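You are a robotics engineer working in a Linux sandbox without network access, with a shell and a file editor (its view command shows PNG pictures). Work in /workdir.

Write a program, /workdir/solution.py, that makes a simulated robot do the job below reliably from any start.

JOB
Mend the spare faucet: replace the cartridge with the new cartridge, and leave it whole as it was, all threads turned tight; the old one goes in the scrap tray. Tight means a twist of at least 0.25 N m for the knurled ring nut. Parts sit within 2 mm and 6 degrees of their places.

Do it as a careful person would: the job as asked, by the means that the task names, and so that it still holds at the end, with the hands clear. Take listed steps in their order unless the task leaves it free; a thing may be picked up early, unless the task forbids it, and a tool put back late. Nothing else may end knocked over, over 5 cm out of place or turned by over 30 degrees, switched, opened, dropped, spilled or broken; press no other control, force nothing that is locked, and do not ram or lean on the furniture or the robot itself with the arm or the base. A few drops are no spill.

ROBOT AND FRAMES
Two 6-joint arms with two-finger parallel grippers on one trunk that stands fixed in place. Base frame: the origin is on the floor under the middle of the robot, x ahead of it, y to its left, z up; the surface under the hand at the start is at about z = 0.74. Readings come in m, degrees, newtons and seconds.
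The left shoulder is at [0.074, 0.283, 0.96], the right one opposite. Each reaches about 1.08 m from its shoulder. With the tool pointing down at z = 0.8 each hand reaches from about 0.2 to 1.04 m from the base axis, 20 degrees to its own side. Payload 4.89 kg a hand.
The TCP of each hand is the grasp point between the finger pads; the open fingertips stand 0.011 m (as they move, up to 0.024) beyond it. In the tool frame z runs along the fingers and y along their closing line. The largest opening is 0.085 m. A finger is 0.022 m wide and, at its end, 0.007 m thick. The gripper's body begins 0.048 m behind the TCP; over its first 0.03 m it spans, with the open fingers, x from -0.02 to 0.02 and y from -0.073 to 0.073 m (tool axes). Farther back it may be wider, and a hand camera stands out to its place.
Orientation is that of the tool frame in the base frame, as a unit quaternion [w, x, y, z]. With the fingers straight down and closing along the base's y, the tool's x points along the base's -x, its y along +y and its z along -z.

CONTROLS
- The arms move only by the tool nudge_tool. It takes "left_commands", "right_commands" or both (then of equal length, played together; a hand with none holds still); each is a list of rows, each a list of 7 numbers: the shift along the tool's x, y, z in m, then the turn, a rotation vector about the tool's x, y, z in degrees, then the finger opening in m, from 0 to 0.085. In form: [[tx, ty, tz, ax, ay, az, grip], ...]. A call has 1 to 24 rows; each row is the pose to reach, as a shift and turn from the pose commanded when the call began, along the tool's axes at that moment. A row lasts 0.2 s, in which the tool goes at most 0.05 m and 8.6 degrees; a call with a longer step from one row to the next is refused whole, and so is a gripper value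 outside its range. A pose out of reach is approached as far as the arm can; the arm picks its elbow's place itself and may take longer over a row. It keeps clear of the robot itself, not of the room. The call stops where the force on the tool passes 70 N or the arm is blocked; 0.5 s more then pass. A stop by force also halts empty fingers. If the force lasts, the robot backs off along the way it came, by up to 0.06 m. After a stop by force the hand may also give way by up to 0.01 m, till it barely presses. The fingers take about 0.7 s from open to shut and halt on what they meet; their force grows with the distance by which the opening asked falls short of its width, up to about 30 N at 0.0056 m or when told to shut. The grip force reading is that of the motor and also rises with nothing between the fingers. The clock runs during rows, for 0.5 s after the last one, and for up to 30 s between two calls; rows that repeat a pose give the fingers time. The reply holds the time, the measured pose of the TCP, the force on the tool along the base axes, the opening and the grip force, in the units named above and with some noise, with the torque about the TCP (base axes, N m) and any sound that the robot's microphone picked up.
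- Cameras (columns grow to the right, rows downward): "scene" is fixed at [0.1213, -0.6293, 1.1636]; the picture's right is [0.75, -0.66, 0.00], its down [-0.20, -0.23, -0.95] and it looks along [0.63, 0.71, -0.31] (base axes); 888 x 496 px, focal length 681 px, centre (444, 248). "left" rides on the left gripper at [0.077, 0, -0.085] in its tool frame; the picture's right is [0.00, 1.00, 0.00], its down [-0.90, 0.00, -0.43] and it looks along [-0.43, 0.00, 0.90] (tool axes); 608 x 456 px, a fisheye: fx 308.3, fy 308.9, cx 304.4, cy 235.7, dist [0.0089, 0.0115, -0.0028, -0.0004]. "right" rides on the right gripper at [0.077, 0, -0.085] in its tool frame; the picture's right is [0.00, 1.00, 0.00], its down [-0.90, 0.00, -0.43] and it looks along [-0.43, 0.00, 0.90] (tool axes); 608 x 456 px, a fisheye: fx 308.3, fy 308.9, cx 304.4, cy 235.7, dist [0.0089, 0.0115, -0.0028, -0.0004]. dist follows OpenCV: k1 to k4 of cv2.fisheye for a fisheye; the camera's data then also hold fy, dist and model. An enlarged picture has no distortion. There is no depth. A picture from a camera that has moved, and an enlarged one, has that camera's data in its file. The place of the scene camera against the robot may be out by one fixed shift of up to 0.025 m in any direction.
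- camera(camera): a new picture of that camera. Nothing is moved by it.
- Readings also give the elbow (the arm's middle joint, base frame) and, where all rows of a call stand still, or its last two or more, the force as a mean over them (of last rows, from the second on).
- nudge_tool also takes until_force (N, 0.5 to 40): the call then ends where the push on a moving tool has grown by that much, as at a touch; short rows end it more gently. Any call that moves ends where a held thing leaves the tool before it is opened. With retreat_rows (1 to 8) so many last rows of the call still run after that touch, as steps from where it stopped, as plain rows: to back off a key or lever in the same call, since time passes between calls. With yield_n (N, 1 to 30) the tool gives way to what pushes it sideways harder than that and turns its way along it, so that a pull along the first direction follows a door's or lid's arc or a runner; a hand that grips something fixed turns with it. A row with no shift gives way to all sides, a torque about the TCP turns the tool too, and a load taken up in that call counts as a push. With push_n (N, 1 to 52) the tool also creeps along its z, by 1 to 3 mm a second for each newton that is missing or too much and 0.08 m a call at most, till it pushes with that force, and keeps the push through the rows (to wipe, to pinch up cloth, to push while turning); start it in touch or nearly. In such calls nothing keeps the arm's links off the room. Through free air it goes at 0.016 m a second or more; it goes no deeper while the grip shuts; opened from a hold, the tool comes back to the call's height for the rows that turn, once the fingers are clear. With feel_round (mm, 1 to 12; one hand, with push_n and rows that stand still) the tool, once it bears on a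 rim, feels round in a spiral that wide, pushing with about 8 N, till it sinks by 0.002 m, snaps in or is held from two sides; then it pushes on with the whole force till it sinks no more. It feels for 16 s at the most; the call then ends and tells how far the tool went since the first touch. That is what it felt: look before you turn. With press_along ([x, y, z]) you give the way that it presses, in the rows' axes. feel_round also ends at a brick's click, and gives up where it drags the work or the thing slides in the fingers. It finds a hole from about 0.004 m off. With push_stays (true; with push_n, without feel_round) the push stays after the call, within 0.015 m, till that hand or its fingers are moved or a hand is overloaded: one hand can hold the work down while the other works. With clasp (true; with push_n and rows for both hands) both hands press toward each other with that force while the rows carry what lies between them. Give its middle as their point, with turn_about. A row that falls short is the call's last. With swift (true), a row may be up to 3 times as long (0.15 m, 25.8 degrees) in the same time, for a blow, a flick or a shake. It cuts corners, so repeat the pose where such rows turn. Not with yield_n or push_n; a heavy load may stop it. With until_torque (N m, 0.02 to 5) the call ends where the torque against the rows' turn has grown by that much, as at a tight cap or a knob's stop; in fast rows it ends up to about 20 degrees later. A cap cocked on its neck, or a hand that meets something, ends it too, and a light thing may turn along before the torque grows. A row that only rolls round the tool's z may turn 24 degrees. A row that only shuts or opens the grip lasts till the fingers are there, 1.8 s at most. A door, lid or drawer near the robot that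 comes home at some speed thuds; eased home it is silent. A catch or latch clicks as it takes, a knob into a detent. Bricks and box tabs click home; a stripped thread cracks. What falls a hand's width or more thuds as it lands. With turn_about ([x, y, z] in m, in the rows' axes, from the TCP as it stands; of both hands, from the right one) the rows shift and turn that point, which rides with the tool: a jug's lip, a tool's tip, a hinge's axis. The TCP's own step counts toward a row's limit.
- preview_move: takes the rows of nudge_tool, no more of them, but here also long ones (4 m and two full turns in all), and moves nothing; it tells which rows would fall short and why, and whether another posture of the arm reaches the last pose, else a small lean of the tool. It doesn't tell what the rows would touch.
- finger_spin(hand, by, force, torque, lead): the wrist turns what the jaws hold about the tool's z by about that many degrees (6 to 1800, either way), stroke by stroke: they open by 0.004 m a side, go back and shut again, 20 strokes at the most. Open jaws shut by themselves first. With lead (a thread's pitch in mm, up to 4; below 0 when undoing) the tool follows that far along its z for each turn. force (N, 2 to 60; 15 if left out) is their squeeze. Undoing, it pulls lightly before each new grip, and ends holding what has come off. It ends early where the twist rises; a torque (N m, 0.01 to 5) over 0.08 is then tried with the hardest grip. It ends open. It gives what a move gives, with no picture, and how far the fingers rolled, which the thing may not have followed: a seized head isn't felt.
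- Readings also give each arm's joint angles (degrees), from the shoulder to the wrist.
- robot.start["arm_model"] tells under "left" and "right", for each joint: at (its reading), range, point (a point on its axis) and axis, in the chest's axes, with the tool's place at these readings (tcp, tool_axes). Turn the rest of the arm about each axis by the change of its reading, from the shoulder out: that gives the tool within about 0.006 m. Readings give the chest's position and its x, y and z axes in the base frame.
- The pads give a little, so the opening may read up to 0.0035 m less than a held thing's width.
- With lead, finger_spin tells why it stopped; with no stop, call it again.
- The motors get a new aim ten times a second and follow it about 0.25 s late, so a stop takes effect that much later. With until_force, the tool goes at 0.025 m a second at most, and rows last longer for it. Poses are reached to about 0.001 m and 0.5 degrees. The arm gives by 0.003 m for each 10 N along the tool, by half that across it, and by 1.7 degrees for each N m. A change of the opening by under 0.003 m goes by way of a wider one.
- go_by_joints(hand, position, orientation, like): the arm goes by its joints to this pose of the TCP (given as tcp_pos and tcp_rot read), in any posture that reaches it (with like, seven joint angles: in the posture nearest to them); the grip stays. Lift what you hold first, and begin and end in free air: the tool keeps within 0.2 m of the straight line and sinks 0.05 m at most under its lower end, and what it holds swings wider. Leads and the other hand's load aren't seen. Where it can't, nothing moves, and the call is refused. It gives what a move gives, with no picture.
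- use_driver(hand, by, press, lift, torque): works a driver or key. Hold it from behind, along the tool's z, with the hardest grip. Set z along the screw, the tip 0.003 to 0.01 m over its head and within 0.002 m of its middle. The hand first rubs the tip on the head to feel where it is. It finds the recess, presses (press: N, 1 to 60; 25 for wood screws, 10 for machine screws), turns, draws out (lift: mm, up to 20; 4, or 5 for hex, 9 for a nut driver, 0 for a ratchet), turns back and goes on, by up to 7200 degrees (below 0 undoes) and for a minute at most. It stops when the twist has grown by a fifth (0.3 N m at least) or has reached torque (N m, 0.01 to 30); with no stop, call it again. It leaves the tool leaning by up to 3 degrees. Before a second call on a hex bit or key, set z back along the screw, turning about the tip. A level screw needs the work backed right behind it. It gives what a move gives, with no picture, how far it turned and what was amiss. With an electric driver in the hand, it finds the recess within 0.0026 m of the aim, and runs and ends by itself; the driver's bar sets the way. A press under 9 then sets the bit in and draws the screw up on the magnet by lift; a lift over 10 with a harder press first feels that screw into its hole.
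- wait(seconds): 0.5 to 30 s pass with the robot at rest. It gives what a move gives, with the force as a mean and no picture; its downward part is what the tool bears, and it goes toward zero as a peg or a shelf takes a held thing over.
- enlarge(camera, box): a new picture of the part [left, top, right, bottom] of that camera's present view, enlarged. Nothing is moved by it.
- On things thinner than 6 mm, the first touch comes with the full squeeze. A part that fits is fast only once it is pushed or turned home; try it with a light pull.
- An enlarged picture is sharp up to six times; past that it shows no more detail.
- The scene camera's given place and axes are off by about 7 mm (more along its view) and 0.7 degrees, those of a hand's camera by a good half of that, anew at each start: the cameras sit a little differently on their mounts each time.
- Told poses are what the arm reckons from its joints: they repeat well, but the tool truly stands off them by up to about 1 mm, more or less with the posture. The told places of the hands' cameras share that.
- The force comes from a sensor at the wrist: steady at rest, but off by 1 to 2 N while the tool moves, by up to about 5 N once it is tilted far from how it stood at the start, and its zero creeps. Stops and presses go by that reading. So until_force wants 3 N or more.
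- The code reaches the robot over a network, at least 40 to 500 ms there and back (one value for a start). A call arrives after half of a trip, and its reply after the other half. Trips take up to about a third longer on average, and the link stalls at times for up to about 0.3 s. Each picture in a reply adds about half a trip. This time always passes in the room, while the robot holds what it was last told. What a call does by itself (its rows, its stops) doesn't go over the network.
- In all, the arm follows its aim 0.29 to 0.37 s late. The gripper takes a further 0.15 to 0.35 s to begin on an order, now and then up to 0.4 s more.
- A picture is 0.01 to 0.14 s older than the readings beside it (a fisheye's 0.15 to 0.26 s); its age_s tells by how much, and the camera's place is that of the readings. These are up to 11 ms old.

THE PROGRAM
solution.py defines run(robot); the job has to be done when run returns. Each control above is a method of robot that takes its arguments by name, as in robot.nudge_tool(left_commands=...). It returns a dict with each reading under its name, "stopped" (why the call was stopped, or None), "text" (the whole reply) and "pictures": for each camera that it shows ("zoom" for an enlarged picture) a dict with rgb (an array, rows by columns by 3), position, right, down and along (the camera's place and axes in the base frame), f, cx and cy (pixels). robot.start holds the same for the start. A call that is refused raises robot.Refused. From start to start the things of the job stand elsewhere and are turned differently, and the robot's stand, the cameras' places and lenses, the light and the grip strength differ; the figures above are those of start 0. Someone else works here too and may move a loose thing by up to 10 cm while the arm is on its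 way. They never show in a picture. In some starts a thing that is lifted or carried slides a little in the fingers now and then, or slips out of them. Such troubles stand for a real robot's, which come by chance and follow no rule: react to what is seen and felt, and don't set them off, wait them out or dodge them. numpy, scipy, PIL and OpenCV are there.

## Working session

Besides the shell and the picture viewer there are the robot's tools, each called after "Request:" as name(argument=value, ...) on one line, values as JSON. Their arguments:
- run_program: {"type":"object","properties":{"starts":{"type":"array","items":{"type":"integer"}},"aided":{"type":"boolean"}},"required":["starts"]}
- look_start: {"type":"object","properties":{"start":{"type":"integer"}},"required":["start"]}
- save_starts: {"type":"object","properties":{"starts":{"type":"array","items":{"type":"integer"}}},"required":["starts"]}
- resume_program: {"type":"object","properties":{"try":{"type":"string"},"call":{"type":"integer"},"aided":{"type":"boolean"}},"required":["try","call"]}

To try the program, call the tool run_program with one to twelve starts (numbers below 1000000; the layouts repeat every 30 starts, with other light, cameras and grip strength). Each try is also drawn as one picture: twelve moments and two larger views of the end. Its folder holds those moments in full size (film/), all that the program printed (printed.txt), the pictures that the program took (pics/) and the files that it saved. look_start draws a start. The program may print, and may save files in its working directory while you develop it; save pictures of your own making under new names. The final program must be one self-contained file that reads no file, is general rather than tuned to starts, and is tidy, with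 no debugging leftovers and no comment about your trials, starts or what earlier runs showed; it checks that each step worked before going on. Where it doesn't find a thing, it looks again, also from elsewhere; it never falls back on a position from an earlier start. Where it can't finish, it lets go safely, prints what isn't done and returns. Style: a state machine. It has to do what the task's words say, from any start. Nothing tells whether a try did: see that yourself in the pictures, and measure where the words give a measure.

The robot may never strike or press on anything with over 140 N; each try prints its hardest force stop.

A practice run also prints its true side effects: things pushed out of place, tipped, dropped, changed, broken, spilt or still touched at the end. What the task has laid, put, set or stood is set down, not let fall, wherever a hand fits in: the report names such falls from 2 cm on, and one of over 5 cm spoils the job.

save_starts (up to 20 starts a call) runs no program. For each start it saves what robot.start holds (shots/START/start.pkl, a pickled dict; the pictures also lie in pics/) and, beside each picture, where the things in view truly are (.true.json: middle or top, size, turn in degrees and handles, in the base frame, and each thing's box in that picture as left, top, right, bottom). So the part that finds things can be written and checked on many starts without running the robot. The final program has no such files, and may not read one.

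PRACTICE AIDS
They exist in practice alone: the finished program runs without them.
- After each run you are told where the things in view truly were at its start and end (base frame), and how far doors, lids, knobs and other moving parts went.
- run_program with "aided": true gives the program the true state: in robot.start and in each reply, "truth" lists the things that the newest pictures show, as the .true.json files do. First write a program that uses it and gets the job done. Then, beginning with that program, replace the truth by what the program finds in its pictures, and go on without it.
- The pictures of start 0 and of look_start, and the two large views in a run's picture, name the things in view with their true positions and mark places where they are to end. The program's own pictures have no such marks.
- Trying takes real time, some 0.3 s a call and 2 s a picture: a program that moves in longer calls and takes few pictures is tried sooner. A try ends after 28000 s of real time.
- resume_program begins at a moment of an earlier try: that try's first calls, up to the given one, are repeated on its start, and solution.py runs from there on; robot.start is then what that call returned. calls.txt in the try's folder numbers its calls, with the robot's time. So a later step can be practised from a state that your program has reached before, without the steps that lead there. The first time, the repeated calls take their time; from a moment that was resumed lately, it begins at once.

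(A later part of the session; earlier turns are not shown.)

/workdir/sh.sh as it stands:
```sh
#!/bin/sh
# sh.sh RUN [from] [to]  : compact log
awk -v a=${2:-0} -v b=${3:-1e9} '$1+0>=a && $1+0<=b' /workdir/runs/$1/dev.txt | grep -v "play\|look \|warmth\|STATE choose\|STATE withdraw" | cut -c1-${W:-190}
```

Request:
run_program(starts=[46,47,48,49,72,73], aided=true)

```text
start 46: the program ran to its end; ended at 1095 s after 531 calls; force stops 0; side effects: none; picture: runs/026_start46/film.png
truly, at the start (base frame, m): spare faucet middle [0.588, -0.052, 0.796], turned -110.0 degrees; new cartridge middle [0.645, 0.314, 0.779], turned 102.0 degrees; faucet dome middle [0.628, -0.067, 0.857], turned -110.0 degrees; faucet lever middle [0.597, -0.055, 0.889], turned -110.0 degrees; cartridge middle [0.628, -0.067, 0.859], turned -110.0 degrees; scrap tray top [0.687, -0.353, 0.744], turned -84.0 degrees; parts tray middle [0.703, 0.302, 0.746], turned -96.0 degrees; scrap tray middle [0.687, -0.353, 0.75], turned -84.0 degrees
truly, at the end (base frame, m): spare faucet middle [0.59, -0.051, 0.796], turned -108.0 degrees; new cartridge middle [0.63, -0.064, 0.859], turned 71.0 degrees; faucet dome middle [0.63, -0.065, 0.857], turned -177.0 degrees; faucet lever middle [0.599, -0.055, 0.889], turned -108.0 degrees; cartridge middle [0.686, -0.355, 0.779], turned -90.0 degrees; scrap tray top [0.687, -0.353, 0.744], turned -84.0 degrees; scrap tray middle [0.687, -0.353, 0.75], turned -84.0 degrees; parts tray middle [0.703, 0.302, 0.746], turned -96.0 degrees
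park: the lever slipped out of the fingers
park: the dome slipped out of the fingers
park: the ring nut slipped out of the fingers
lift: the ring nut slipped out of the fingers
fit: the dome slipped out of the fingers
fit: the dome does not go on
The faucet is mended.
t 1095.0 cpu 124

start 47: the program ran to its end; ended at 551 s after 315 calls; force stops 0; side effects: none; picture: runs/026_start47/film.png
truly, at the start (base frame, m): spare faucet middle [0.603, -0.025, 0.796], turned -31.0 degrees; new cartridge middle [0.673, 0.354, 0.779], turned 85.0 degrees; faucet dome middle [0.625, 0.011, 0.857], turned -31.0 degrees; faucet lever middle [0.608, -0.017, 0.889], turned -31.0 degrees; scrap tray top [0.693, -0.314, 0.744], turned -75.0 degrees; scrap tray middle [0.693, -0.314, 0.75], turned -75.0 degrees; parts tray middle [0.683, 0.33, 0.746], turned -98.0 degrees
truly, at the end (base frame, m): spare faucet middle [0.603, -0.025, 0.796], turned -31.0 degrees; new cartridge middle [0.625, 0.011, 0.859], turned 149.0 degrees; knurled ring nut middle [0.625, 0.011, 0.855], turned 130.0 degrees; faucet dome middle [0.625, 0.011, 0.857], turned -57.0 degrees; faucet lever middle [0.608, -0.017, 0.889], turned -32.0 degrees; cartridge middle [0.693, -0.312, 0.779], turned -90.0 degrees; scrap tray top [0.693, -0.314, 0.744], turned -75.0 degrees; parts tray middle [0.683, 0.33, 0.746], turned -98.0 degrees; scrap tray middle [0.693, -0.314, 0.75], turned -75.0 degrees
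The faucet is mended.
t 550.7 cpu 55

start 48: the program ran to its end; ended at 573 s after 315 calls; force stops 0; side effects: none; picture: runs/026_start48/film.png
truly, at the start (base frame, m): spare faucet middle [0.74, -0.025, 0.796], turned -90.0 degrees; new cartridge middle [0.732, 0.133, 0.775], turned 123.0 degrees; faucet dome middle [0.783, -0.025, 0.857], turned -90.0 degrees; faucet lever middle [0.75, -0.025, 0.889], turned -90.0 degrees; cartridge middle [0.783, -0.025, 0.859], turned -90.0 degrees; scrap tray top [0.751, -0.346, 0.744], turned -90.0 degrees; scrap tray middle [0.751, -0.346, 0.75], turned -90.0 degrees
truly, at the end (base frame, m): spare faucet middle [0.74, -0.025, 0.796], turned -90.0 degrees; new cartridge middle [0.783, -0.025, 0.859], turned 90.0 degrees; knurled ring nut middle [0.783, -0.025, 0.855], turned 110.0 degrees; faucet dome middle [0.783, -0.025, 0.857], turned -120.0 degrees; faucet lever middle [0.75, -0.025, 0.889], turned -91.0 degrees; cartridge middle [0.75, -0.346, 0.779], turned -90.0 degrees; scrap tray top [0.751, -0.346, 0.744], turned -90.0 degrees; scrap tray middle [0.751, -0.346, 0.75], turned -90.0 degrees; parts tray middle [0.791, 0.403, 0.746], turned -80.0 degrees
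The faucet is mended.
t 573.3 cpu 59

start 49: the program ran to its end; ended at 705 s after 346 calls; force stops 0; side effects: none; picture: runs/026_start49/film.png
truly, at the start (base frame, m): spare faucet middle [0.676, 0.042, 0.796], turned -150.0 degrees; new cartridge middle [0.726, 0.421, 0.779], turned -47.0 degrees; faucet dome middle [0.697, 0.006, 0.857], turned -150.0 degrees; faucet lever middle [0.681, 0.034, 0.889], turned -150.0 degrees; cartridge middle [0.697, 0.006, 0.859], turned -150.0 degrees; scrap tray top [0.663, -0.214, 0.744], turned -112.0 degrees; scrap tray middle [0.663, -0.214, 0.75], turned -112.0 degrees
truly, at the end (base frame, m): spare faucet middle [0.676, 0.042, 0.796], turned -150.0 degrees; new cartridge middle [0.697, 0.005, 0.859], turned -150.0 degrees; knurled ring nut middle [0.697, 0.005, 0.855], turned -166.0 degrees; faucet dome middle [0.697, 0.005, 0.857], turned 141.0 degrees; faucet lever middle [0.68, 0.034, 0.889], turned -149.0 degrees; cartridge middle [0.661, -0.214, 0.779], turned -90.0 degrees; scrap tray top [0.663, -0.214, 0.744], turned -112.0 degrees; parts tray middle [0.757, 0.416, 0.746], turned -100.0 degrees; scrap tray middle [0.663, -0.214, 0.75], turned -112.0 degrees; dish soap bar middle [0.655, -0.7, 0.748], turned -87.0 degrees
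park: the lever slipped out of the fingers
park: the dome slipped out of the fingers
lift: the ring nut slipped out of the fingers
The faucet is mended.
t 704.8 cpu 78

start 72: the program ran to its end; ended at 558 s after 309 calls; force stops 0; side effects: none; picture: runs/026_start72/film.png
truly, at the start (base frame, m): spare faucet middle [0.623, 0.052, 0.796], turned -71.0 degrees; new cartridge middle [0.568, 0.336, 0.779], turned -32.0 degrees; faucet dome middle [0.664, 0.066, 0.857], turned -71.0 degrees; faucet lever middle [0.632, 0.055, 0.889], turned -71.0 degrees; scrap tray top [0.746, -0.345, 0.744], turned -79.0 degrees; spare faucet leaflet middle [0.883, -0.041, 0.873], turned -93.0 degrees
truly, at the end (base frame, m): spare faucet middle [0.624, 0.052, 0.796], turned -71.0 degrees; new cartridge middle [0.664, 0.066, 0.859], turned -72.0 degrees; knurled ring nut middle [0.664, 0.066, 0.855], turned 135.0 degrees; faucet dome middle [0.664, 0.066, 0.857], turned -102.0 degrees; faucet lever middle [0.633, 0.055, 0.889], turned -71.0 degrees; cartridge middle [0.745, -0.346, 0.779], turned -90.0 degrees; scrap tray top [0.746, -0.345, 0.744], turned -79.0 degrees; parts tray middle [0.703, 0.416, 0.746], turned -88.0 degrees; scrap tray middle [0.746, -0.345, 0.75], turned -79.0 degrees; dish soap bar middle [0.605, -0.7, 0.748], turned -87.0 degrees
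The faucet is mended.
t 558.0 cpu 59

start 73: the program ran to its end; ended at 1281 s after 602 calls; force stops 0; side effects: none; picture: runs/026_start73/film.png
truly, at the start (base frame, m): spare faucet middle [0.736, 0.021, 0.796], turned -91.0 degrees; new cartridge middle [0.639, 0.225, 0.775], turned 163.0 degrees; faucet dome middle [0.779, 0.02, 0.857], turned -91.0 degrees; faucet lever middle [0.746, 0.021, 0.889], turned -91.0 degrees; scrap tray top [0.789, -0.326, 0.744], turned -91.0 degrees
truly, at the end (base frame, m): spare faucet middle [0.737, 0.021, 0.796], turned -90.0 degrees; new cartridge middle [0.779, 0.021, 0.859], turned 90.0 degrees; faucet dome middle [0.779, 0.021, 0.857], turned -167.0 degrees; faucet lever middle [0.746, 0.021, 0.889], turned -91.0 degrees; cartridge middle [0.794, -0.329, 0.779], turned -83.0 degrees; scrap tray top [0.797, -0.329, 0.744], turned -83.0 degrees
lift: the lever slipped out of the fingers
park: the ring nut slipped out of the fingers
grasp: the dome is not where it was
turn_up: the lever is not where it was
park: the lever slipped out of the fingers
turn_up: there is no room to take the lever
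The faucet is mended.
t 1280.9 cpu 255
```

```bash
cd /workdir && W=170 ./sh.sh 026_start46 | grep -v "faucet 0\.\|glance" | head -190
```

```text
   0.0 STATE look_round None
   4.8   tray (685.2 -346.7 740.0 y95.2 t0.0) [0.687, -0.353, 0.75]
   4.8   fixture (817.7 -83.5 740.1 y2.8 t0.0) 0.4s
   4.8   fixture (704.6 301.2 739.8 y-6.0 t0.0) 0.9s
   9.1   tray (685.4 -346.2 740.0 y95.7 t0.0) [0.687, -0.353, 0.75]
  14.1 STATE grasp lever
  38.5   mount [ 2.  -1.4  1.5] [-0.09 -0.07 -0.05] (628.3 -65.0 740.0 y-19.8 t0.0)
  54.8 STATE lift lever
  54.8     ['heard: pop']
  59.0 STATE park lever
  59.0     ['heard: thud']
  61.5 TROUBLE Dropped('the lever slipped out of the fingers') T[[0.608, -0.247, 0.76] y-78.0 t170 z0.739]
  63.1 STATE search lever
  66.3   tray None [0.687, -0.353, 0.75]
  79.6   tray (686.0 -350.8 740.0 y95.7 t0.0) [0.687, -0.353, 0.75]
 106.4   mount [-0.2  1.9 -0.4] [ 0.48 -0.18  0.03] (629.3 -67.5 740.0 y-19.7 t0.0)
 114.3   part lever 0.86 (601.2 -215.0 763.9 y102.3 t171.2) mid[ 608.8 -247.8  758. ] T[[0.608, -0.247, 0.76] y-78.0 t170 z0.739] 0.9s
 114.3   IDENT lever 0.86 (601.4 -215.0 764.1 y102.3 t174.2) mid[ 608.7 -247.5  756.4] T[[0.608, -0.247, 0.76] y-78.0 t170 z0.739] 6.1s
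 114.3 STATE grasp dome
 143.2 STATE lift dome
 143.2     ['heard: pop']
 147.6 STATE park dome
 152.9   load (0.0 0.0 27.9 y-180.0 t180.0) world (459.7 -33.3 911.7 y0.2 t0.1) match 0.29 T[[0.46, -0.033, 0.928] y0.0 t0 z0.912] 0.5s
 152.9   spot (420.0 -40.0 740.0 y-40.0 t0.0) [0. 0. 0.] j7 -1 0.3s
 152.9     ['heard: thud']
 157.5 TROUBLE Dropped('the dome slipped out of the fingers') T[[0.419, -0.039, 0.757] y-40.0 t0 z0.74]
 161.2 STATE search dome
 164.7   tray (680.3 -346.9 740.0 y94.4 t0.0) [0.687, -0.353, 0.75]
 176.5   part dome 0.87 (419.4 -37.5 738.9 y-0.3 t0.2) mid[419.3 -37.5 755.3] T[[0.419, -0.039, 0.757] y-40.0 t0 z0.74] 0.4s
 176.5   IDENT dome 0.87 (419.3 -37.5 740.0 y-0.2 t0.0) mid[419.3 -37.5 756.4] T[[0.419, -0.039, 0.757] y-40.0 t0 z0.74] 2.1s
 176.5 STATE grasp ring nut
 196.2 STATE unscrew ring nut
 242.6 STATE lift ring nut
 246.9 STATE park ring nut
 254.4   load (0.0 0.0 23.4 y-180.0 t180.0) world (460.2 -33.3 915.4 y0.3 t0.4) match 0.33 T[[0.46, -0.033, 0.924] y249.0 t0 z0.915] 0.3s
 254.4   spot (420.0 60.0 740.0 y-40.0 t0.0) [0. 0. 0.] j7 -10 1.6s
 254.4     ['heard: thud']
 259.9 TROUBLE Dropped('the ring nut slipped out of the fingers') T[[0.387, 0.114, 0.749] y207.0 t0 z0.74]
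 263.7 STATE search ring nut
 267.2   tray None [0.687, -0.353, 0.75]
 278.4   part ring nut 0.84 (387.2 116.3 739.8 y-0.0 t2.0) mid[387.  116.  748.8] T[[0.387, 0.114, 0.749] y207.0 t0 z0.74] 0.2s
 278.4   IDENT ring nut 0.84 (387.1 116.0 740.0 y-0.0 t0.0) mid[387.1 116.  749. ] T[[0.387, 0.114, 0.749] y207.0 t0 z0.74] 2.4s
 278.4 STATE grasp old cartridge
 299.0 STATE lift old cartridge
 303.1 STATE scrap old cartridge
 307.4   tray (687.3 -354.8 740.0 y97.1 t0.0) [0.687, -0.353, 0.75]
 310.4   tray (687.0 -355.0 740.0 y96.9 t0.0) [0.687, -0.353, 0.75]
 312.2   load (0.0 0.0 74.8 y-180.0 t180.0) world (687.6 -355.0 865.1 y0.1 t0.4) match 0.56 T[[0.686, -0.355, 0.9] y0.0 t0 z0.865] 0.6s
 328.6   part old cartridge 0.89 (686.6 -355.9 744.7 y-179.5 t0.0) mid[ 686.6 -355.9  779.2] T[[0.686, -0.355, 0.779] y0.0 t0 z0.744] 0.8s
 331.3   tray (687.0 -355.1 740.0 y95.9 t0.0) [0.687, -0.353, 0.75]
 331.3 STATE search new cartridge
 337.9   tray None [0.687, -0.353, 0.75]
 348.3   part new cartridge 0.84 (645.1 315.7 742.7 y11.5 t0.0) mid[645.1 315.7 777.2] T[[0.645, 0.314, 0.779] y192.0 t0 z0.744] 1.4s
 348.3   IDENT new cartridge 0.84 (645.1 315.7 742.7 y11.5 t0.0) mid[645.1 315.7 777.2] T[[0.645, 0.314, 0.779] y192.0 t0 z0.744] 3.6s
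 348.3 STATE grasp new cartridge
 355.7   part new cartridge 0.87 (644.8 315.5 743.9 y12.1 t0.0) mid[644.8 315.5 778.4] T[[0.645, 0.314, 0.779] y192.0 t0 z0.744] 0.8s
 366.8   part new cartridge 0.85 (645.3 315.9 743.3 y12.5 t0.0) mid[645.3 315.9 777.8] T[[0.645, 0.314, 0.779] y192.0 t0 z0.744] 0.8s
 370.5 STATE lift new cartridge
 375.3 STATE fit new cartridge
 380.2   load (-0.0 -0.0 74.9 y180.0 t180.0) world (630.8 -67.2 865.1 y-19.2 t0.0) match 0.30 T[[0.63, -0.067, 0.9] y161.0 t0 z0.865] 1.1s
 399.1 STATE check new cartridge
 403.4   on faucet new cartridge (-0.1 -0.0 -0.0 y-2.1 t1.0) T[[0.628, -0.066, 0.859] y160.0 t0 z0.824]
 403.4 STATE grasp ring nut
 408.6   part ring nut 0.92 (386.8 115.6 741.1 y-0.0 t0.0) mid[386.8 115.6 750.1] T[[0.387, 0.114, 0.749] y207.0 t0 z0.74] 0.2s
 421.2   part ring nut 0.84 (386.9 116.1 739.5 y-0.0 t0.0) mid[386.9 116.1 748.5] T[[0.387, 0.114, 0.749] y207.0 t0 z0.74] 0.1s
 424.1 STATE lift ring nut
 426.6     ['heard: thud']
 430.3 TROUBLE Dropped('the ring nut slipped out of the fingers') T[[0.396, 0.063, 0.749] y167.0 t0 z0.74]
 431.9 STATE search ring nut
 435.4   tray (680.8 -340.9 740.0 y95.7 t0.0) [0.687, -0.353, 0.75]
 446.5   part ring nut 0.85 (396.0 64.4 739.1 y-0.1 t1.1) mid[395.9  64.5 748.1] T[[0.396, 0.063, 0.749] y167.0 t0 z0.74] 0.2s
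 446.5   IDENT ring nut 0.85 (395.9 64.5 740.0 y-0.1 t0.0) mid[395.9  64.5 749. ] T[[0.396, 0.063, 0.749] y167.0 t0 z0.74] 2.6s
 446.5 STATE grasp ring nut
 452.5   part ring nut 0.90 (395.1 64.9 741.2 y-0.1 t0.0) mid[395.1  64.9 750.2] T[[0.396, 0.063, 0.749] y167.0 t0 z0.74] 0.2s
 465.1   part ring nut 0.82 (395.7 64.6 739.5 y-0.1 t0.0) mid[395.7  64.6 748.5] T[[0.396, 0.063, 0.749] y167.0 t0 z0.74] 0.1s
 469.2 STATE lift ring nut
 474.6 STATE fit ring nut
 478.6   load (-0.6 1.1 25.4 y140.1 t179.3) world (629.6 -64.5 913.8 y19.9 t0.6) match 0.80 T[[0.63, -0.066, 0.924] y186.0 t0 z0.915] 0.2s
 493.3 STATE tighten ring nut
 601.9 STATE check ring nut
 606.5   on faucet ring nut (-0.1 0.0 0.1 y0.0 t0.1) T[[0.629, -0.066, 0.855] y166.0 t0 z0.846]
 606.5 STATE grasp dome
 612.8   part dome 0.90 (419.1 -37.6 739.8 y-0.2 t0.0) mid[419.1 -37.6 756.1] T[[0.419, -0.039, 0.757] y-40.0 t0 z0.74] 0.2s
 625.4   part dome 0.89 (419.3 -37.5 739.6 y-0.2 t0.0) mid[419.3 -37.5 756. ] T[[0.419, -0.039, 0.757] y-40.0 t0 z0.74] 0.2s
 628.5 STATE lift dome
 633.9 STATE fit dome
 633.9     ['heard: thud']
 636.0 TROUBLE Dropped('the dome slipped out of the fingers') T[[0.433, -0.042, 0.757] y-73.0 t0 z0.74]
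 637.5 STATE search dome
 645.0   tray (682.5 -351.9 740.0 y95.7 t0.0) [0.687, -0.353, 0.75]
 656.3   part dome 0.85 (433.8 -42.6 740.1 y-0.2 t0.5) mid[433.7 -42.7 756.5] T[[0.433, -0.042, 0.757] y-73.0 t0 z0.74] 0.4s
 656.3   IDENT dome 0.85 (433.7 -42.7 740.1 y-0.2 t0.0) mid[433.7 -42.7 756.5] T[[0.433, -0.042, 0.757] y-73.0 t0 z0.74] 3.3s
 656.3 STATE grasp dome
 668.5   part dome 0.87 (432.6 -41.0 739.3 y-0.2 t0.0) mid[432.6 -41.  755.7] T[[0.433, -0.042, 0.757] y-73.0 t0 z0.74] 0.2s
 681.0   part dome 0.87 (433.1 -41.3 739.0 y-0.2 t0.0) mid[433.1 -41.3 755.4] T[[0.433, -0.042, 0.757] y-73.0 t0 z0.74] 0.2s
 684.0 STATE lift dome
 689.3 STATE fit dome
 693.1   load (0.0 -0.0 28.0 y140.2 t180.0) world (628.9 -65.0 912.2 y20.4 t0.2) match 0.37 T[[0.63, -0.066, 0.929] y-52.0 t1 z0.912] 0.3s
 771.7 TROUBLE Setback('the dome does not go on') T[[0.632, -0.066, 0.873] y-52.0 t9 z0.851]
 771.7 STATE park dome
 777.4   load (0.4 1.5 28.2 y139.8 t171.0) world (458.0 -32.3 913.3 y40.2 t9.4) match 0.78 T[[0.461, -0.034, 0.93] y-28.0 t10 z0.908] 0.3s
 777.4   spot (420.0 -40.0 740.0 y0.0 t0.0) [-6. -7.  0.] j7 -1 0.2s
 794.4 STATE grasp dome
 798.2   part dome 0.88 (418.4 -39.8 739.4 y-0.0 t0.0) mid[418.4 -39.8 755.8] T[[0.419, -0.041, 0.757] y-68.0 t0 z0.74] 0.2s
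 810.6   part dome 0.90 (418.7 -39.5 739.4 y-0.0 t0.0) mid[418.7 -39.5 755.8] T[[0.419, -0.041, 0.757] y-68.0 t0 z0.74] 0.3s
 813.6 STATE lift dome
 819.0 STATE fit dome
 823.0   load (0.0 0.0 28.6 y-180.0 t180.0) world (629.0 -65.6 912.1 y-19.8 t0.2) match 0.34 T[[0.629, -0.065, 0.929] y-87.0 t0 z0.912] 0.4s
 828.0     ['heard: snap']
 839.0 STATE check dome
 843.3   on faucet dome (-0.0 -0.1 -0.2 y-0.0 t0.4) T[[0.63, -0.065, 0.857] y-87.0 t0 z0.84]
 843.3 STATE grasp lever
 843.3 STATE turn_up lever
 843.3   PLAN left [ 0.  0. 10.] 0.0436 p [ 0.601 -0.215  0.77 ] yaw 102 lean [-5. -2.  0.] j7 142 pad [-0.  0. 16.] stance 180 0.2s
 852.1   part lever 0.84 (600.9 -212.7 762.9 y102.7 t171.7) mid[ 608.4 -245.5  756.7] T[[0.608, -0.247, 0.76] y-78.0 t170 z0.739] 1.0s
 852.1   PLAN left [ 0.  0. 10.] 0.0436 p [ 0.601 -0.213  0.771] yaw 103 lean [-5. -2.  0.] j7 142 pad [ 0. -0. 16.] stance 180 0.1s
 871.1 STATE lift lever
 876.5 STATE park lever
 883.8   load (-4.6 1.8 11.9 y180.0 t3.9) world (463.8 -99.9 987.5 y0.2 t176.2) match 0.80 T[[0.426, -0.101, 0.985] y179.0 t175 z0.969] 1.0s
 883.8   spot (420.0 0.0 762.0 y-90.0 t180.0) [-4. -1.  0.] j7 -56 4.2s
 907.1 STATE search lever
 911.8   tray (679.4 -343.2 740.0 y96.6 t0.0) [0.687, -0.353, 0.75]
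 925.1   part lever 0.78 (417.4 6.6 759.3 y-91.5 t172.6) mid[419.5  38.6 747.6] T[[0.419, 0.038, 0.751] y88.0 t180 z0.74] 1.0s
 925.1   IDENT lever 0.78 (417.4 6.6 764.2 y-91.5 t172.6) mid[419.5  38.6 752.4] T[[0.419, 0.038, 0.751] y88.0 t180 z0.74] 8.2s
 925.1 STATE grasp lever
 925.1 STATE turn_up lever
 925.1   PLAN left [ 0.  0. 10.] 0.0436 p [0.417 0.006 0.77 ] yaw -91 lean [-0. -7.  0.] j7 -54 pad [-0. -0. 16.] stance 180 0.0s
 941.4   part lever 0.80 (418.4 5.9 757.8 y-91.3 t175.4) mid[420.   38.  746.1] T[[0.419, 0.038, 0.751] y88.0 t180 z0.74] 1.8s
 941.4   PLAN left [-72.    0.   15.5] 0.0184 p [0.421 0.092 0.762] yaw 89 lean [-65.   1.   0.] j7 78 pad [-8.  0. 20.] stance 50 0.0s
 962.0 STATE lift lever
 967.8 STATE park lever
 976.5   load (37.6 1.0 77.4 y-3.2 t68.8) world (422.0 -30.4 923.6 y-176.7 t111.3) match 0.64 T[[0.447, -0.031, 0.945] y0.0 t115 z0.891] 1.4s
 976.5   spot (380.0 -31.6 756.6 y-90.0 t50.0) [-61.  -1.   0.] j7 -70 0.3s
 996.4 STATE search lever
1002.9   tray (681.3 -344.3 740.0 y95.7 t0.0) [0.687, -0.353, 0.75]
1019.8   part lever 0.81 (392.3 -17.9 738.6 y-92.7 t7.1) mid[392.5  14.3 750.1] T[[0.392, 0.013, 0.751] y267.0 t0 z0.74] 1.0s
1019.8   IDENT lever 0.82 (392.5 -17.6 742.8 y-92.5 t7.5) mid[392.5  14.5 754.7] T[[0.392, 0.013, 0.751] y267.0 t0 z0.74] 7.2s
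1019.8 STATE grasp lever
1032.4   part lever 0.88 (391.3 -17.0 741.7 y-93.2 t5.0) mid[392.2  15.1 753.4] T[[0.392, 0.013, 0.751] y267.0 t0 z0.74] 0.5s
1045.3   part lever 0.85 (389.4 -18.6 739.4 y-93.5 t0.0) mid[391.4  13.7 750.3] T[[0.392, 0.013, 0.751] y267.0 t0 z0.74] 0.6s
1050.0 STATE lift lever
1055.4 STATE fit lever
1059.7   load (-0.7 1.2 26.9 y-179.3 t179.5) world (632.2 -61.7 912.9 y-19.1 t0.5) match 0.81 T[[0.601, -0.053, 0.925] y-18.0 t0 z0.914] 1.3s
1065.1     ['heard: snap']
1075.1 STATE check lever
1079.2   on faucet lever (-0.2 -0.1 -0.2 y-0.1 t0.9) T[[0.599, -0.055, 0.889] y-18.0 t0 z0.878]
1079.2 STATE inspect lever
1088.9   part old cartridge 0.90 (686.4 -356.0 744.4 y-179.6 t0.0) mid[ 686.4 -356.   778.9] T[[0.686, -0.355, 0.779] y0.0 t0 z0.744] 1.4s
1092.1   tray (687.0 -355.3 740.0 y95.9 t0.0) [0.687, -0.353, 0.75]
1092.1 STATE finish old cartridge
```

```bash
cd /workdir && for r in 46 49 73; do echo == $r; grep -B4 "TROUBLE Dropped" runs/026_start$r/dev.txt | cut -c1-170; done
```

```text
== 46
  57.4     play 8   l p[628.1 -65.4 916.2] yaw -20.3 lean 0 w 43.6 F[-0.1 -2.1 -0.9] Tz -0.02
  59.0     play 3   l p[628.2 -65.  939.3] yaw -20.3 lean 0 w 43.6 F[ 0.1 -0.7 -2.1] Tz 0.01
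  59.0 STATE park lever
  59.0     ['heard: thud']
  61.5 TROUBLE Dropped('the lever slipped out of the fingers') T[[0.608, -0.247, 0.76] y-78.0 t170 z0.739]
--
 152.9   look 20 left zoom
 152.9   load (0.0 0.0 27.9 y-180.0 t180.0) world (459.7 -33.3 911.7 y0.2 t0.1) match 0.29 T[[0.46, -0.033, 0.928] y0.0 t0 z0.912] 0.5s
 152.9   spot (420.0 -40.0 740.0 y-40.0 t0.0) [0. 0. 0.] j7 -1 0.3s
 152.9     ['heard: thud']
 157.5 TROUBLE Dropped('the dome slipped out of the fingers') T[[0.419, -0.039, 0.757] y-40.0 t0 z0.74]
--
 254.4   look 28 left zoom
 254.4   load (0.0 0.0 23.4 y-180.0 t180.0) world (460.2 -33.3 915.4 y0.3 t0.4) match 0.33 T[[0.46, -0.033, 0.924] y249.0 t0 z0.915] 0.3s
 254.4   spot (420.0 60.0 740.0 y-40.0 t0.0) [0. 0. 0.] j7 -10 1.6s
 254.4     ['heard: thud']
 259.9 TROUBLE Dropped('the ring nut slipped out of the fingers') T[[0.387, 0.114, 0.749] y207.0 t0 z0.74]
--
 424.1     play 1   l p[387.  116.3 764.8] yaw 40.2 lean 0 w 48.0 F[-0.4  1.1  2.7] Tz 0.00
 424.1 STATE lift ring nut
 426.6     play 8   l p[387.3 116.  778.3] yaw 40.2 lean 0 w 48.0 F[-0.3  0.  -1.5] Tz -0.01
 426.6     ['heard: thud']
 430.3 TROUBLE Dropped('the ring nut slipped out of the fingers') T[[0.396, 0.063, 0.749] y167.0 t0 z0.74]
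--
 631.1     play 8   l p[418.6 -38.  782.1] yaw 39.9 lean 0 w 53.2 F[ 0.6  0.5 -0.8] Tz 0.00
 633.9     play 9   l p[418.5 -37.8 940.1] yaw 39.9 lean 0 w 53.2 F[ 0.9  0.3 -1. ] Tz -0.01
 633.9 STATE fit dome
 633.9     ['heard: thud']
 636.0 TROUBLE Dropped('the dome slipped out of the fingers') T[[0.433, -0.042, 0.757] y-73.0 t0 z0.74]
== 49
  63.9   look 9 left zoom
  63.9   load (0.0 0.0 24.0 y180.0 t180.0) world (516.9 4.1 915.7 y-0.3 t0.1) match 0.51 T[[0.485, 0.004, 0.926] y0.0 t0 z0.915] 0.8s
  63.9   spot (480.0 -80.0 740.1 y0.0 t0.0) [0. 0. 0.] j7 38 0.8s
  68.2     play 7   l p[480.5 -80.4 874.3] yaw 0.2 lean 0 w 43.7 F[-0.3 -0.2 -1.3] Tz 0.02
  70.7 TROUBLE Dropped('the lever slipped out of the fingers') T[[0.467, -0.102, 0.751] y-16.0 t0 z0.74]
--
 158.3   look 20 left zoom
 158.3   load (0.0 0.0 28.6 y180.0 t180.0) world (517.0 3.7 911.3 y-0.5 t0.3) match 0.63 T[[0.517, 0.003, 0.928] y0.0 t0 z0.911] 0.5s
 158.3   spot (480.0 0.0 740.0 y-30.0 t0.0) [0. 0. 0.] j7 2 0.3s
 158.3     ['heard: thud']
 162.3 TROUBLE Dropped('the dome slipped out of the fingers') T[[0.478, -0.001, 0.757] y-30.0 t0 z0.74]
--
 247.7     play 14   l p[697.6   6.1 874.3] yaw 139.1 lean 0 w 47.6 F[ 0.3 -4.3 -0.1] Tz 0.02
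 249.4     play 4   l p[697.6   7.3 876.9] yaw 139.3 lean 0 w 47.6 F[-0.6 -0.4 -0.8] Tz 0.00
 249.4 STATE lift ring nut
 252.0     play 8   l p[697.5   7.3 890.7] yaw 139.1 lean 0 w 47.6 F[-1.3  0.7 -1.2] Tz 0.01
 254.2 TROUBLE Dropped('the ring nut slipped out of the fingers') T[[0.697, 0.006, 0.859] y28.0 t0 z0.85]
== 73
  50.0     ['heard: pop']
  54.4     play 1   l p[779.3  20.7 902.2] yaw -0.5 lean 1 w 43.7 F[-1.  -2.9  0. ] Tz -0.02
  54.4 STATE lift lever
  56.9     play 8   l p[779.7  20.7 915.7] yaw -0.3 lean 0 w 43.7 F[ 0.1 -0.3 -1.3] Tz 0.01
  59.1 TROUBLE Dropped('the lever slipped out of the fingers') T[[0.631, 0.102, 0.758] y178.0 t89 z0.728]
--
 223.6 STATE lift ring nut
 226.2     play 8   l p[779.5  21.6 892.7] yaw 142.2 lean 0 w 47.6 F[-0.2 -0.3 -0.9] Tz 0.00
 227.9     play 4   l p[779.6  21.6 939.4] yaw 142.2 lean 0 w 47.6 F[-0.1 -0.4 -0.8] Tz 0.01
 227.9 STATE park ring nut
 232.1 TROUBLE Dropped('the ring nut slipped out of the fingers') T[[0.584, -0.007, 0.749] y-28.0 t180 z0.74]
--
 862.8   look 83 left zoom
 862.8   load (64.3 16.5 37.1 y0.7 t90.7) world (535.1 97.3 963.3 y179.4 t89.2) match 0.77 T[[0.566, 0.087, 0.984] y265.0 t90 z0.959] 1.1s
 862.8   spot (500.0 7.8 755.3 y180.0 t45.0) [-44.   0.   0.] j7 15 1.0s
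 862.8     ['heard: thud']
 867.5 TROUBLE Dropped('the lever slipped out of the fingers') T[[0.686, -0.413, 0.751] y-73.0 t180 z0.74]
```

```bash
cd /workdir && awk '$1+0>=684 && $1+0<=772' runs/026_start46/dev.txt | cut -c1-170 | head -60; awk '$1+0>=819 && $1+0<=840' runs/026_start46/dev.txt | cut -c1-170
```

```text
 684.0     play 1   l p[432.5 -40.4 768. ] yaw -40.2 lean 0 w 53.2 F[ 0.8  1.1 -1.1] Tz 0.00
 684.0 STATE lift dome
 686.5     play 8   l p[432.4 -40.3 781.2] yaw -40.2 lean 0 w 53.2 F[ 0.6  0.5 -2. ] Tz -0.01
 689.3     play 9   l p[432.3 -40.1 940.3] yaw -40.2 lean 0 w 53.2 F[ 1.   0.5 -1.6] Tz -0.02
 689.3 STATE fit dome
 691.8     play 7   l p[629.2 -64.5 939.9] yaw -19.2 lean 0 w 53.2 F[-0.3  0.7 -0.8] Tz 0.00
 693.1   look 67 left zoom
 693.1   faucet 0.91 (628.9 -64.8 740.0 y-19.6 t0.0) T[[0.589, -0.052, 0.796] y-20.0 t0 z0.74] 0.6s
 693.1   load (0.0 -0.0 28.0 y140.2 t180.0) world (628.9 -65.0 912.2 y20.4 t0.2) match 0.37 T[[0.63, -0.066, 0.929] y-52.0 t1 z0.912] 0.3s
 696.7     play 6   l p[629.1 -64.9 898.6] yaw -19.3 lean 0 w 53.2 F[ 0.5  0.9 -1.2] Tz 0.00
 697.9     play 1   l p[629.1 -64.8 898.4] yaw -19.3 lean 0 w 53.2 F[ 1.2  0.4 -0.6] Tz 0.01
 700.5     play 23 {'until_force': 4} STOP l p[629.  -65.5 890.8] yaw -19.3 lean 0 w 53.2 F[ 1.6  0.7 -0.1] Tz 0.01
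 702.3     play 4   l p[628.6 -65.5 890.1] yaw -19.3 lean 0 w 53.2 F[-1.9 -0.6  5.7] Tz -0.03
 704.2     play 5   l p[629.4 -64.  894.2] yaw -19.3 lean 0 w 53.2 F[ 1.   0.6 -0.6] Tz -0.02
 705.4     play 1   l p[629.3 -65.6 894.1] yaw -19.3 lean 0 w 53.2 F[ 1.2  1.1 -0.2] Tz 0.00
 707.6     play 20 {'until_force': 4} STOP l p[628.8 -65.6 889.5] yaw -19.5 lean 0 w 53.2 F[ 0.8  0.  -0.2] Tz 0.01
 709.4     play 4   l p[628.9 -66.3 887.7] yaw -19.3 lean 0 w 53.2 F[-1.8 -1.1  2.9] Tz 0.01
 711.7     play 16 {'until_force': 4} STOP l p[628.  -66.  879.8] yaw -19.5 lean 0 w 53.2 F[-0.9 -2.5 -0.1] Tz 0.00
 713.5     play 4   l p[628.  -66.  879.3] yaw -19.5 lean 0 w 53.2 F[-5.   1.3  7.8] Tz -0.03
 715.5     play 5   l p[628.6 -66.2 882.5] yaw -19.5 lean 0 w 53.2 F[-2.9  0.1 -0.8] Tz -0.03
 716.6     play 1   l p[628.2 -65.4 882.7] yaw -19.5 lean 1 w 53.2 F[-1.3 -3.8 -0.4] Tz 0.00
 718.1     play 12 {'until_force': 4} STOP l p[628.2 -65.4 882.5] yaw -19.2 lean 1 w 53.2 F[-1.8 -1.6 -0.4] Tz -0.01
 720.0     play 4   l p[628.  -65.3 880.5] yaw -19.3 lean 1 w 53.2 F[-4.2 -2.4  3.1] Tz -0.03
 721.6     play 11 {'until_force': 4} STOP l p[627.7 -65.4 878.5] yaw -19.3 lean 1 w 53.2 F[-1.5 -1.5 -1.5] Tz -0.01
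 723.4     play 4   l p[627.8 -65.6 878.4] yaw -19.5 lean 0 w 53.2 F[-4.4 -2.2  4.8] Tz -0.02
 725.4     play 5   l p[627.9 -65.7 879.9] yaw -19.5 lean 0 w 53.2 F[-1.9 -4.7 -4.8] Tz -0.03
 726.6     play 1   l p[628.  -65.5 880.4] yaw -19.6 lean 0 w 53.2 F[-3.3 -9.9 -4.5] Tz -0.02
 728.0     play 11 {'until_force': 4} STOP l p[628.1 -65.6 880.5] yaw -19.5 lean 0 w 53.2 F[-0.2 -0.9 -0.3] Tz -0.01
 729.8     play 4   l p[628.  -65.7 878.5] yaw -19.5 lean 0 w 53.2 F[-1.5 -1.   3.5] Tz -0.01
 731.3     play 10 {'until_force': 4} STOP l p[628.  -65.7 878.1] yaw -19.5 lean 0 w 53.2 F[ 0.8 -0.7  0.4] Tz -0.06
 733.1     play 4   l p[627.8 -65.7 877.7] yaw -19.5 lean 0 w 53.2 F[-2.  -1.1  7.1] Tz -0.04
 735.1     play 5   l p[627.9 -65.7 877.8] yaw -19.5 lean 0 w 53.2 F[ 0.8 -3.5 -5.7] Tz -0.05
 736.3     play 1   l p[628.3 -65.5 880.5] yaw -19.6 lean 0 w 53.2 F[ 0.2 -1.7 -2.8] Tz -0.02
 738.1     play 11 {'until_force': 4} STOP l p[628.3 -65.7 879.4] yaw -19.5 lean 0 w 53.2 F[ 0.4 -0.4 -2.2] Tz 0.02
 739.9     play 4   l p[628.3 -65.6 879.1] yaw -19.1 lean 0 w 53.2 F[-3.  -0.6  4. ] Tz -0.02
 741.8     play 5   l p[628.3 -65.7 883. ] yaw -19.1 lean 0 w 53.2 F[-1.  -1.5 -1.3] Tz -0.01
 743.0     play 1   l p[628.5 -65.9 883.1] yaw -19.7 lean 0 w 53.2 F[-6.9 -0.6 -0.4] Tz -0.05
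 744.7     play 13 {'until_force': 4} STOP l p[628.9 -66.1 881.7] yaw -19.8 lean 0 w 53.2 F[-4.1  0.7 -1.6] Tz -0.02
 746.5     play 4   l p[628.9 -66.2 881.4] yaw -19.5 lean 0 w 53.2 F[-9.4  1.3  6.5] Tz -0.06
 748.5     play 5   l p[628.9 -66.1 881.6] yaw -19.5 lean 0 w 53.2 F[-4.9 -2.1 -6.3] Tz -0.04
 749.6     play 1   l p[629.  -65.7 882.4] yaw -19.5 lean 0 w 53.2 F[-1.2 -7.9 -6.5] Tz -0.01
 751.4     play 12 {'until_force': 4} STOP l p[628.9 -65.6 882.6] yaw -19.5 lean 1 w 53.2 F[ 0.5 -4.  -1.9] Tz 0.02
 753.1     play 4   l p[629.  -65.5 882.3] yaw -19.5 lean 1 w 53.2 F[-2.7 -5.   5.4] Tz -0.02
 755.1     play 5   l p[629.1 -65.6 882.8] yaw -19.5 lean 0 w 53.2 F[ 0.5 -6.7 -7.5] Tz -0.04
 756.3     play 1   l p[630.9 -64.1 884.7] yaw -19.1 lean 0 w 53.2 F[  4.8 -10.9  -5.5] Tz -0.03
 757.9     play 14 {'until_force': 4} STOP l p[630.8 -64.  884.4] yaw -19.1 lean 0 w 53.2 F[-0.2 -0.9 -1.5] Tz -0.01
 759.7     play 4   l p[630.5 -64.1 881.4] yaw -19.1 lean 0 w 53.2 F[-0.6 -0.1  0.5] Tz 0.00
 761.2     play 11 {'until_force': 4} STOP l p[630.2 -64.1 880.4] yaw -19.1 lean 0 w 53.2 F[-0.8 -0.6  0. ] Tz -0.05
 763.0     play 4   l p[630.2 -64.1 880.1] yaw -19.1 lean 1 w 53.2 F[-2.6 -0.8  4.5] Tz -0.02
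 765.0     play 5   l p[630.5 -63.9 883.7] yaw -19.1 lean 0 w 53.2 F[-1.  -1.8 -1.5] Tz -0.02
 766.1     play 1   l p[630.2 -65.3 883.8] yaw -19.3 lean 0 w 53.2 F[ 3.1  2.9 -1.9] Tz 0.01
 768.0     play 13 {'until_force': 4} STOP l p[630.  -65.  881.6] yaw -19.3 lean 0 w 53.2 F[ 2.4  3.3 -1.4] Tz -0.04
 769.7     play 4   l p[630.  -65.  881.4] yaw -19.3 lean 0 w 53.2 F[2.7 5.9 4.5] Tz -0.03
 771.7     play 5   l p[630.3 -65.1 884.2] yaw -19.5 lean 0 w 53.2 F[ 5.3  3.6 -3.2] Tz -0.02
 771.7 TROUBLE Setback('the dome does not go on') T[[0.632, -0.066, 0.873] y-52.0 t9 z0.851]
 771.7 STATE park dome
 819.0     play 9   l p[418.2 -40.  940.5] yaw 0.1 lean 0 w 52.4 F[ 1.2  0.7 -0.9] Tz -0.02
 819.0 STATE fit dome
 821.7     play 8   l p[629.1 -65.4 940.5] yaw -19.8 lean 0 w 52.4 F[ 1.3  0.2 -0.9] Tz 0.00
 823.0   look 72 left zoom
 823.0   faucet 0.88 (630.6 -62.9 740.0 y-18.3 t0.0) T[[0.59, -0.051, 0.796] y-18.0 t0 z0.74] 0.6s
 823.0   load (0.0 0.0 28.6 y-180.0 t180.0) world (629.0 -65.6 912.1 y-19.8 t0.2) match 0.34 T[[0.629, -0.065, 0.929] y-87.0 t0 z0.912] 0.4s
 826.8     play 6   l p[630.4 -62.2 899.9] yaw -19.8 lean 0 w 52.4 F[ 0.5  0.7 -1.4] Tz -0.01
 828.0     play 1   l p[630.5 -63.8 899.1] yaw -19.8 lean 0 w 52.4 F[ 1.   1.1 -1.2] Tz 0.01
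 828.0     ['heard: snap']
 833.5     play 23 {'until_force': 4} STOP l p[630.4 -64.8 868.3] yaw -19.8 lean 0 w 52.4 F[-0.2 -2.2 -2.1] Tz 0.00
 835.2     play 4   l p[630.4 -64.8 868.3] yaw -19.8 lean 0 w 52.4 F[-0.2 -3.6  6.7] Tz 0.00
 837.0     play 4   l p[630.4 -64.7 868.3] yaw -19.8 lean 0 w 52.4 F[ 1.6 -4.8 -1.1] Tz 0.00
 839.0     play 1   l p[630.4 -64.8 868.2] yaw -19.8 lean 0 w 70.4 F[ 1.   0.3 -1. ] Tz 0.01
 839.0 STATE check dome
```

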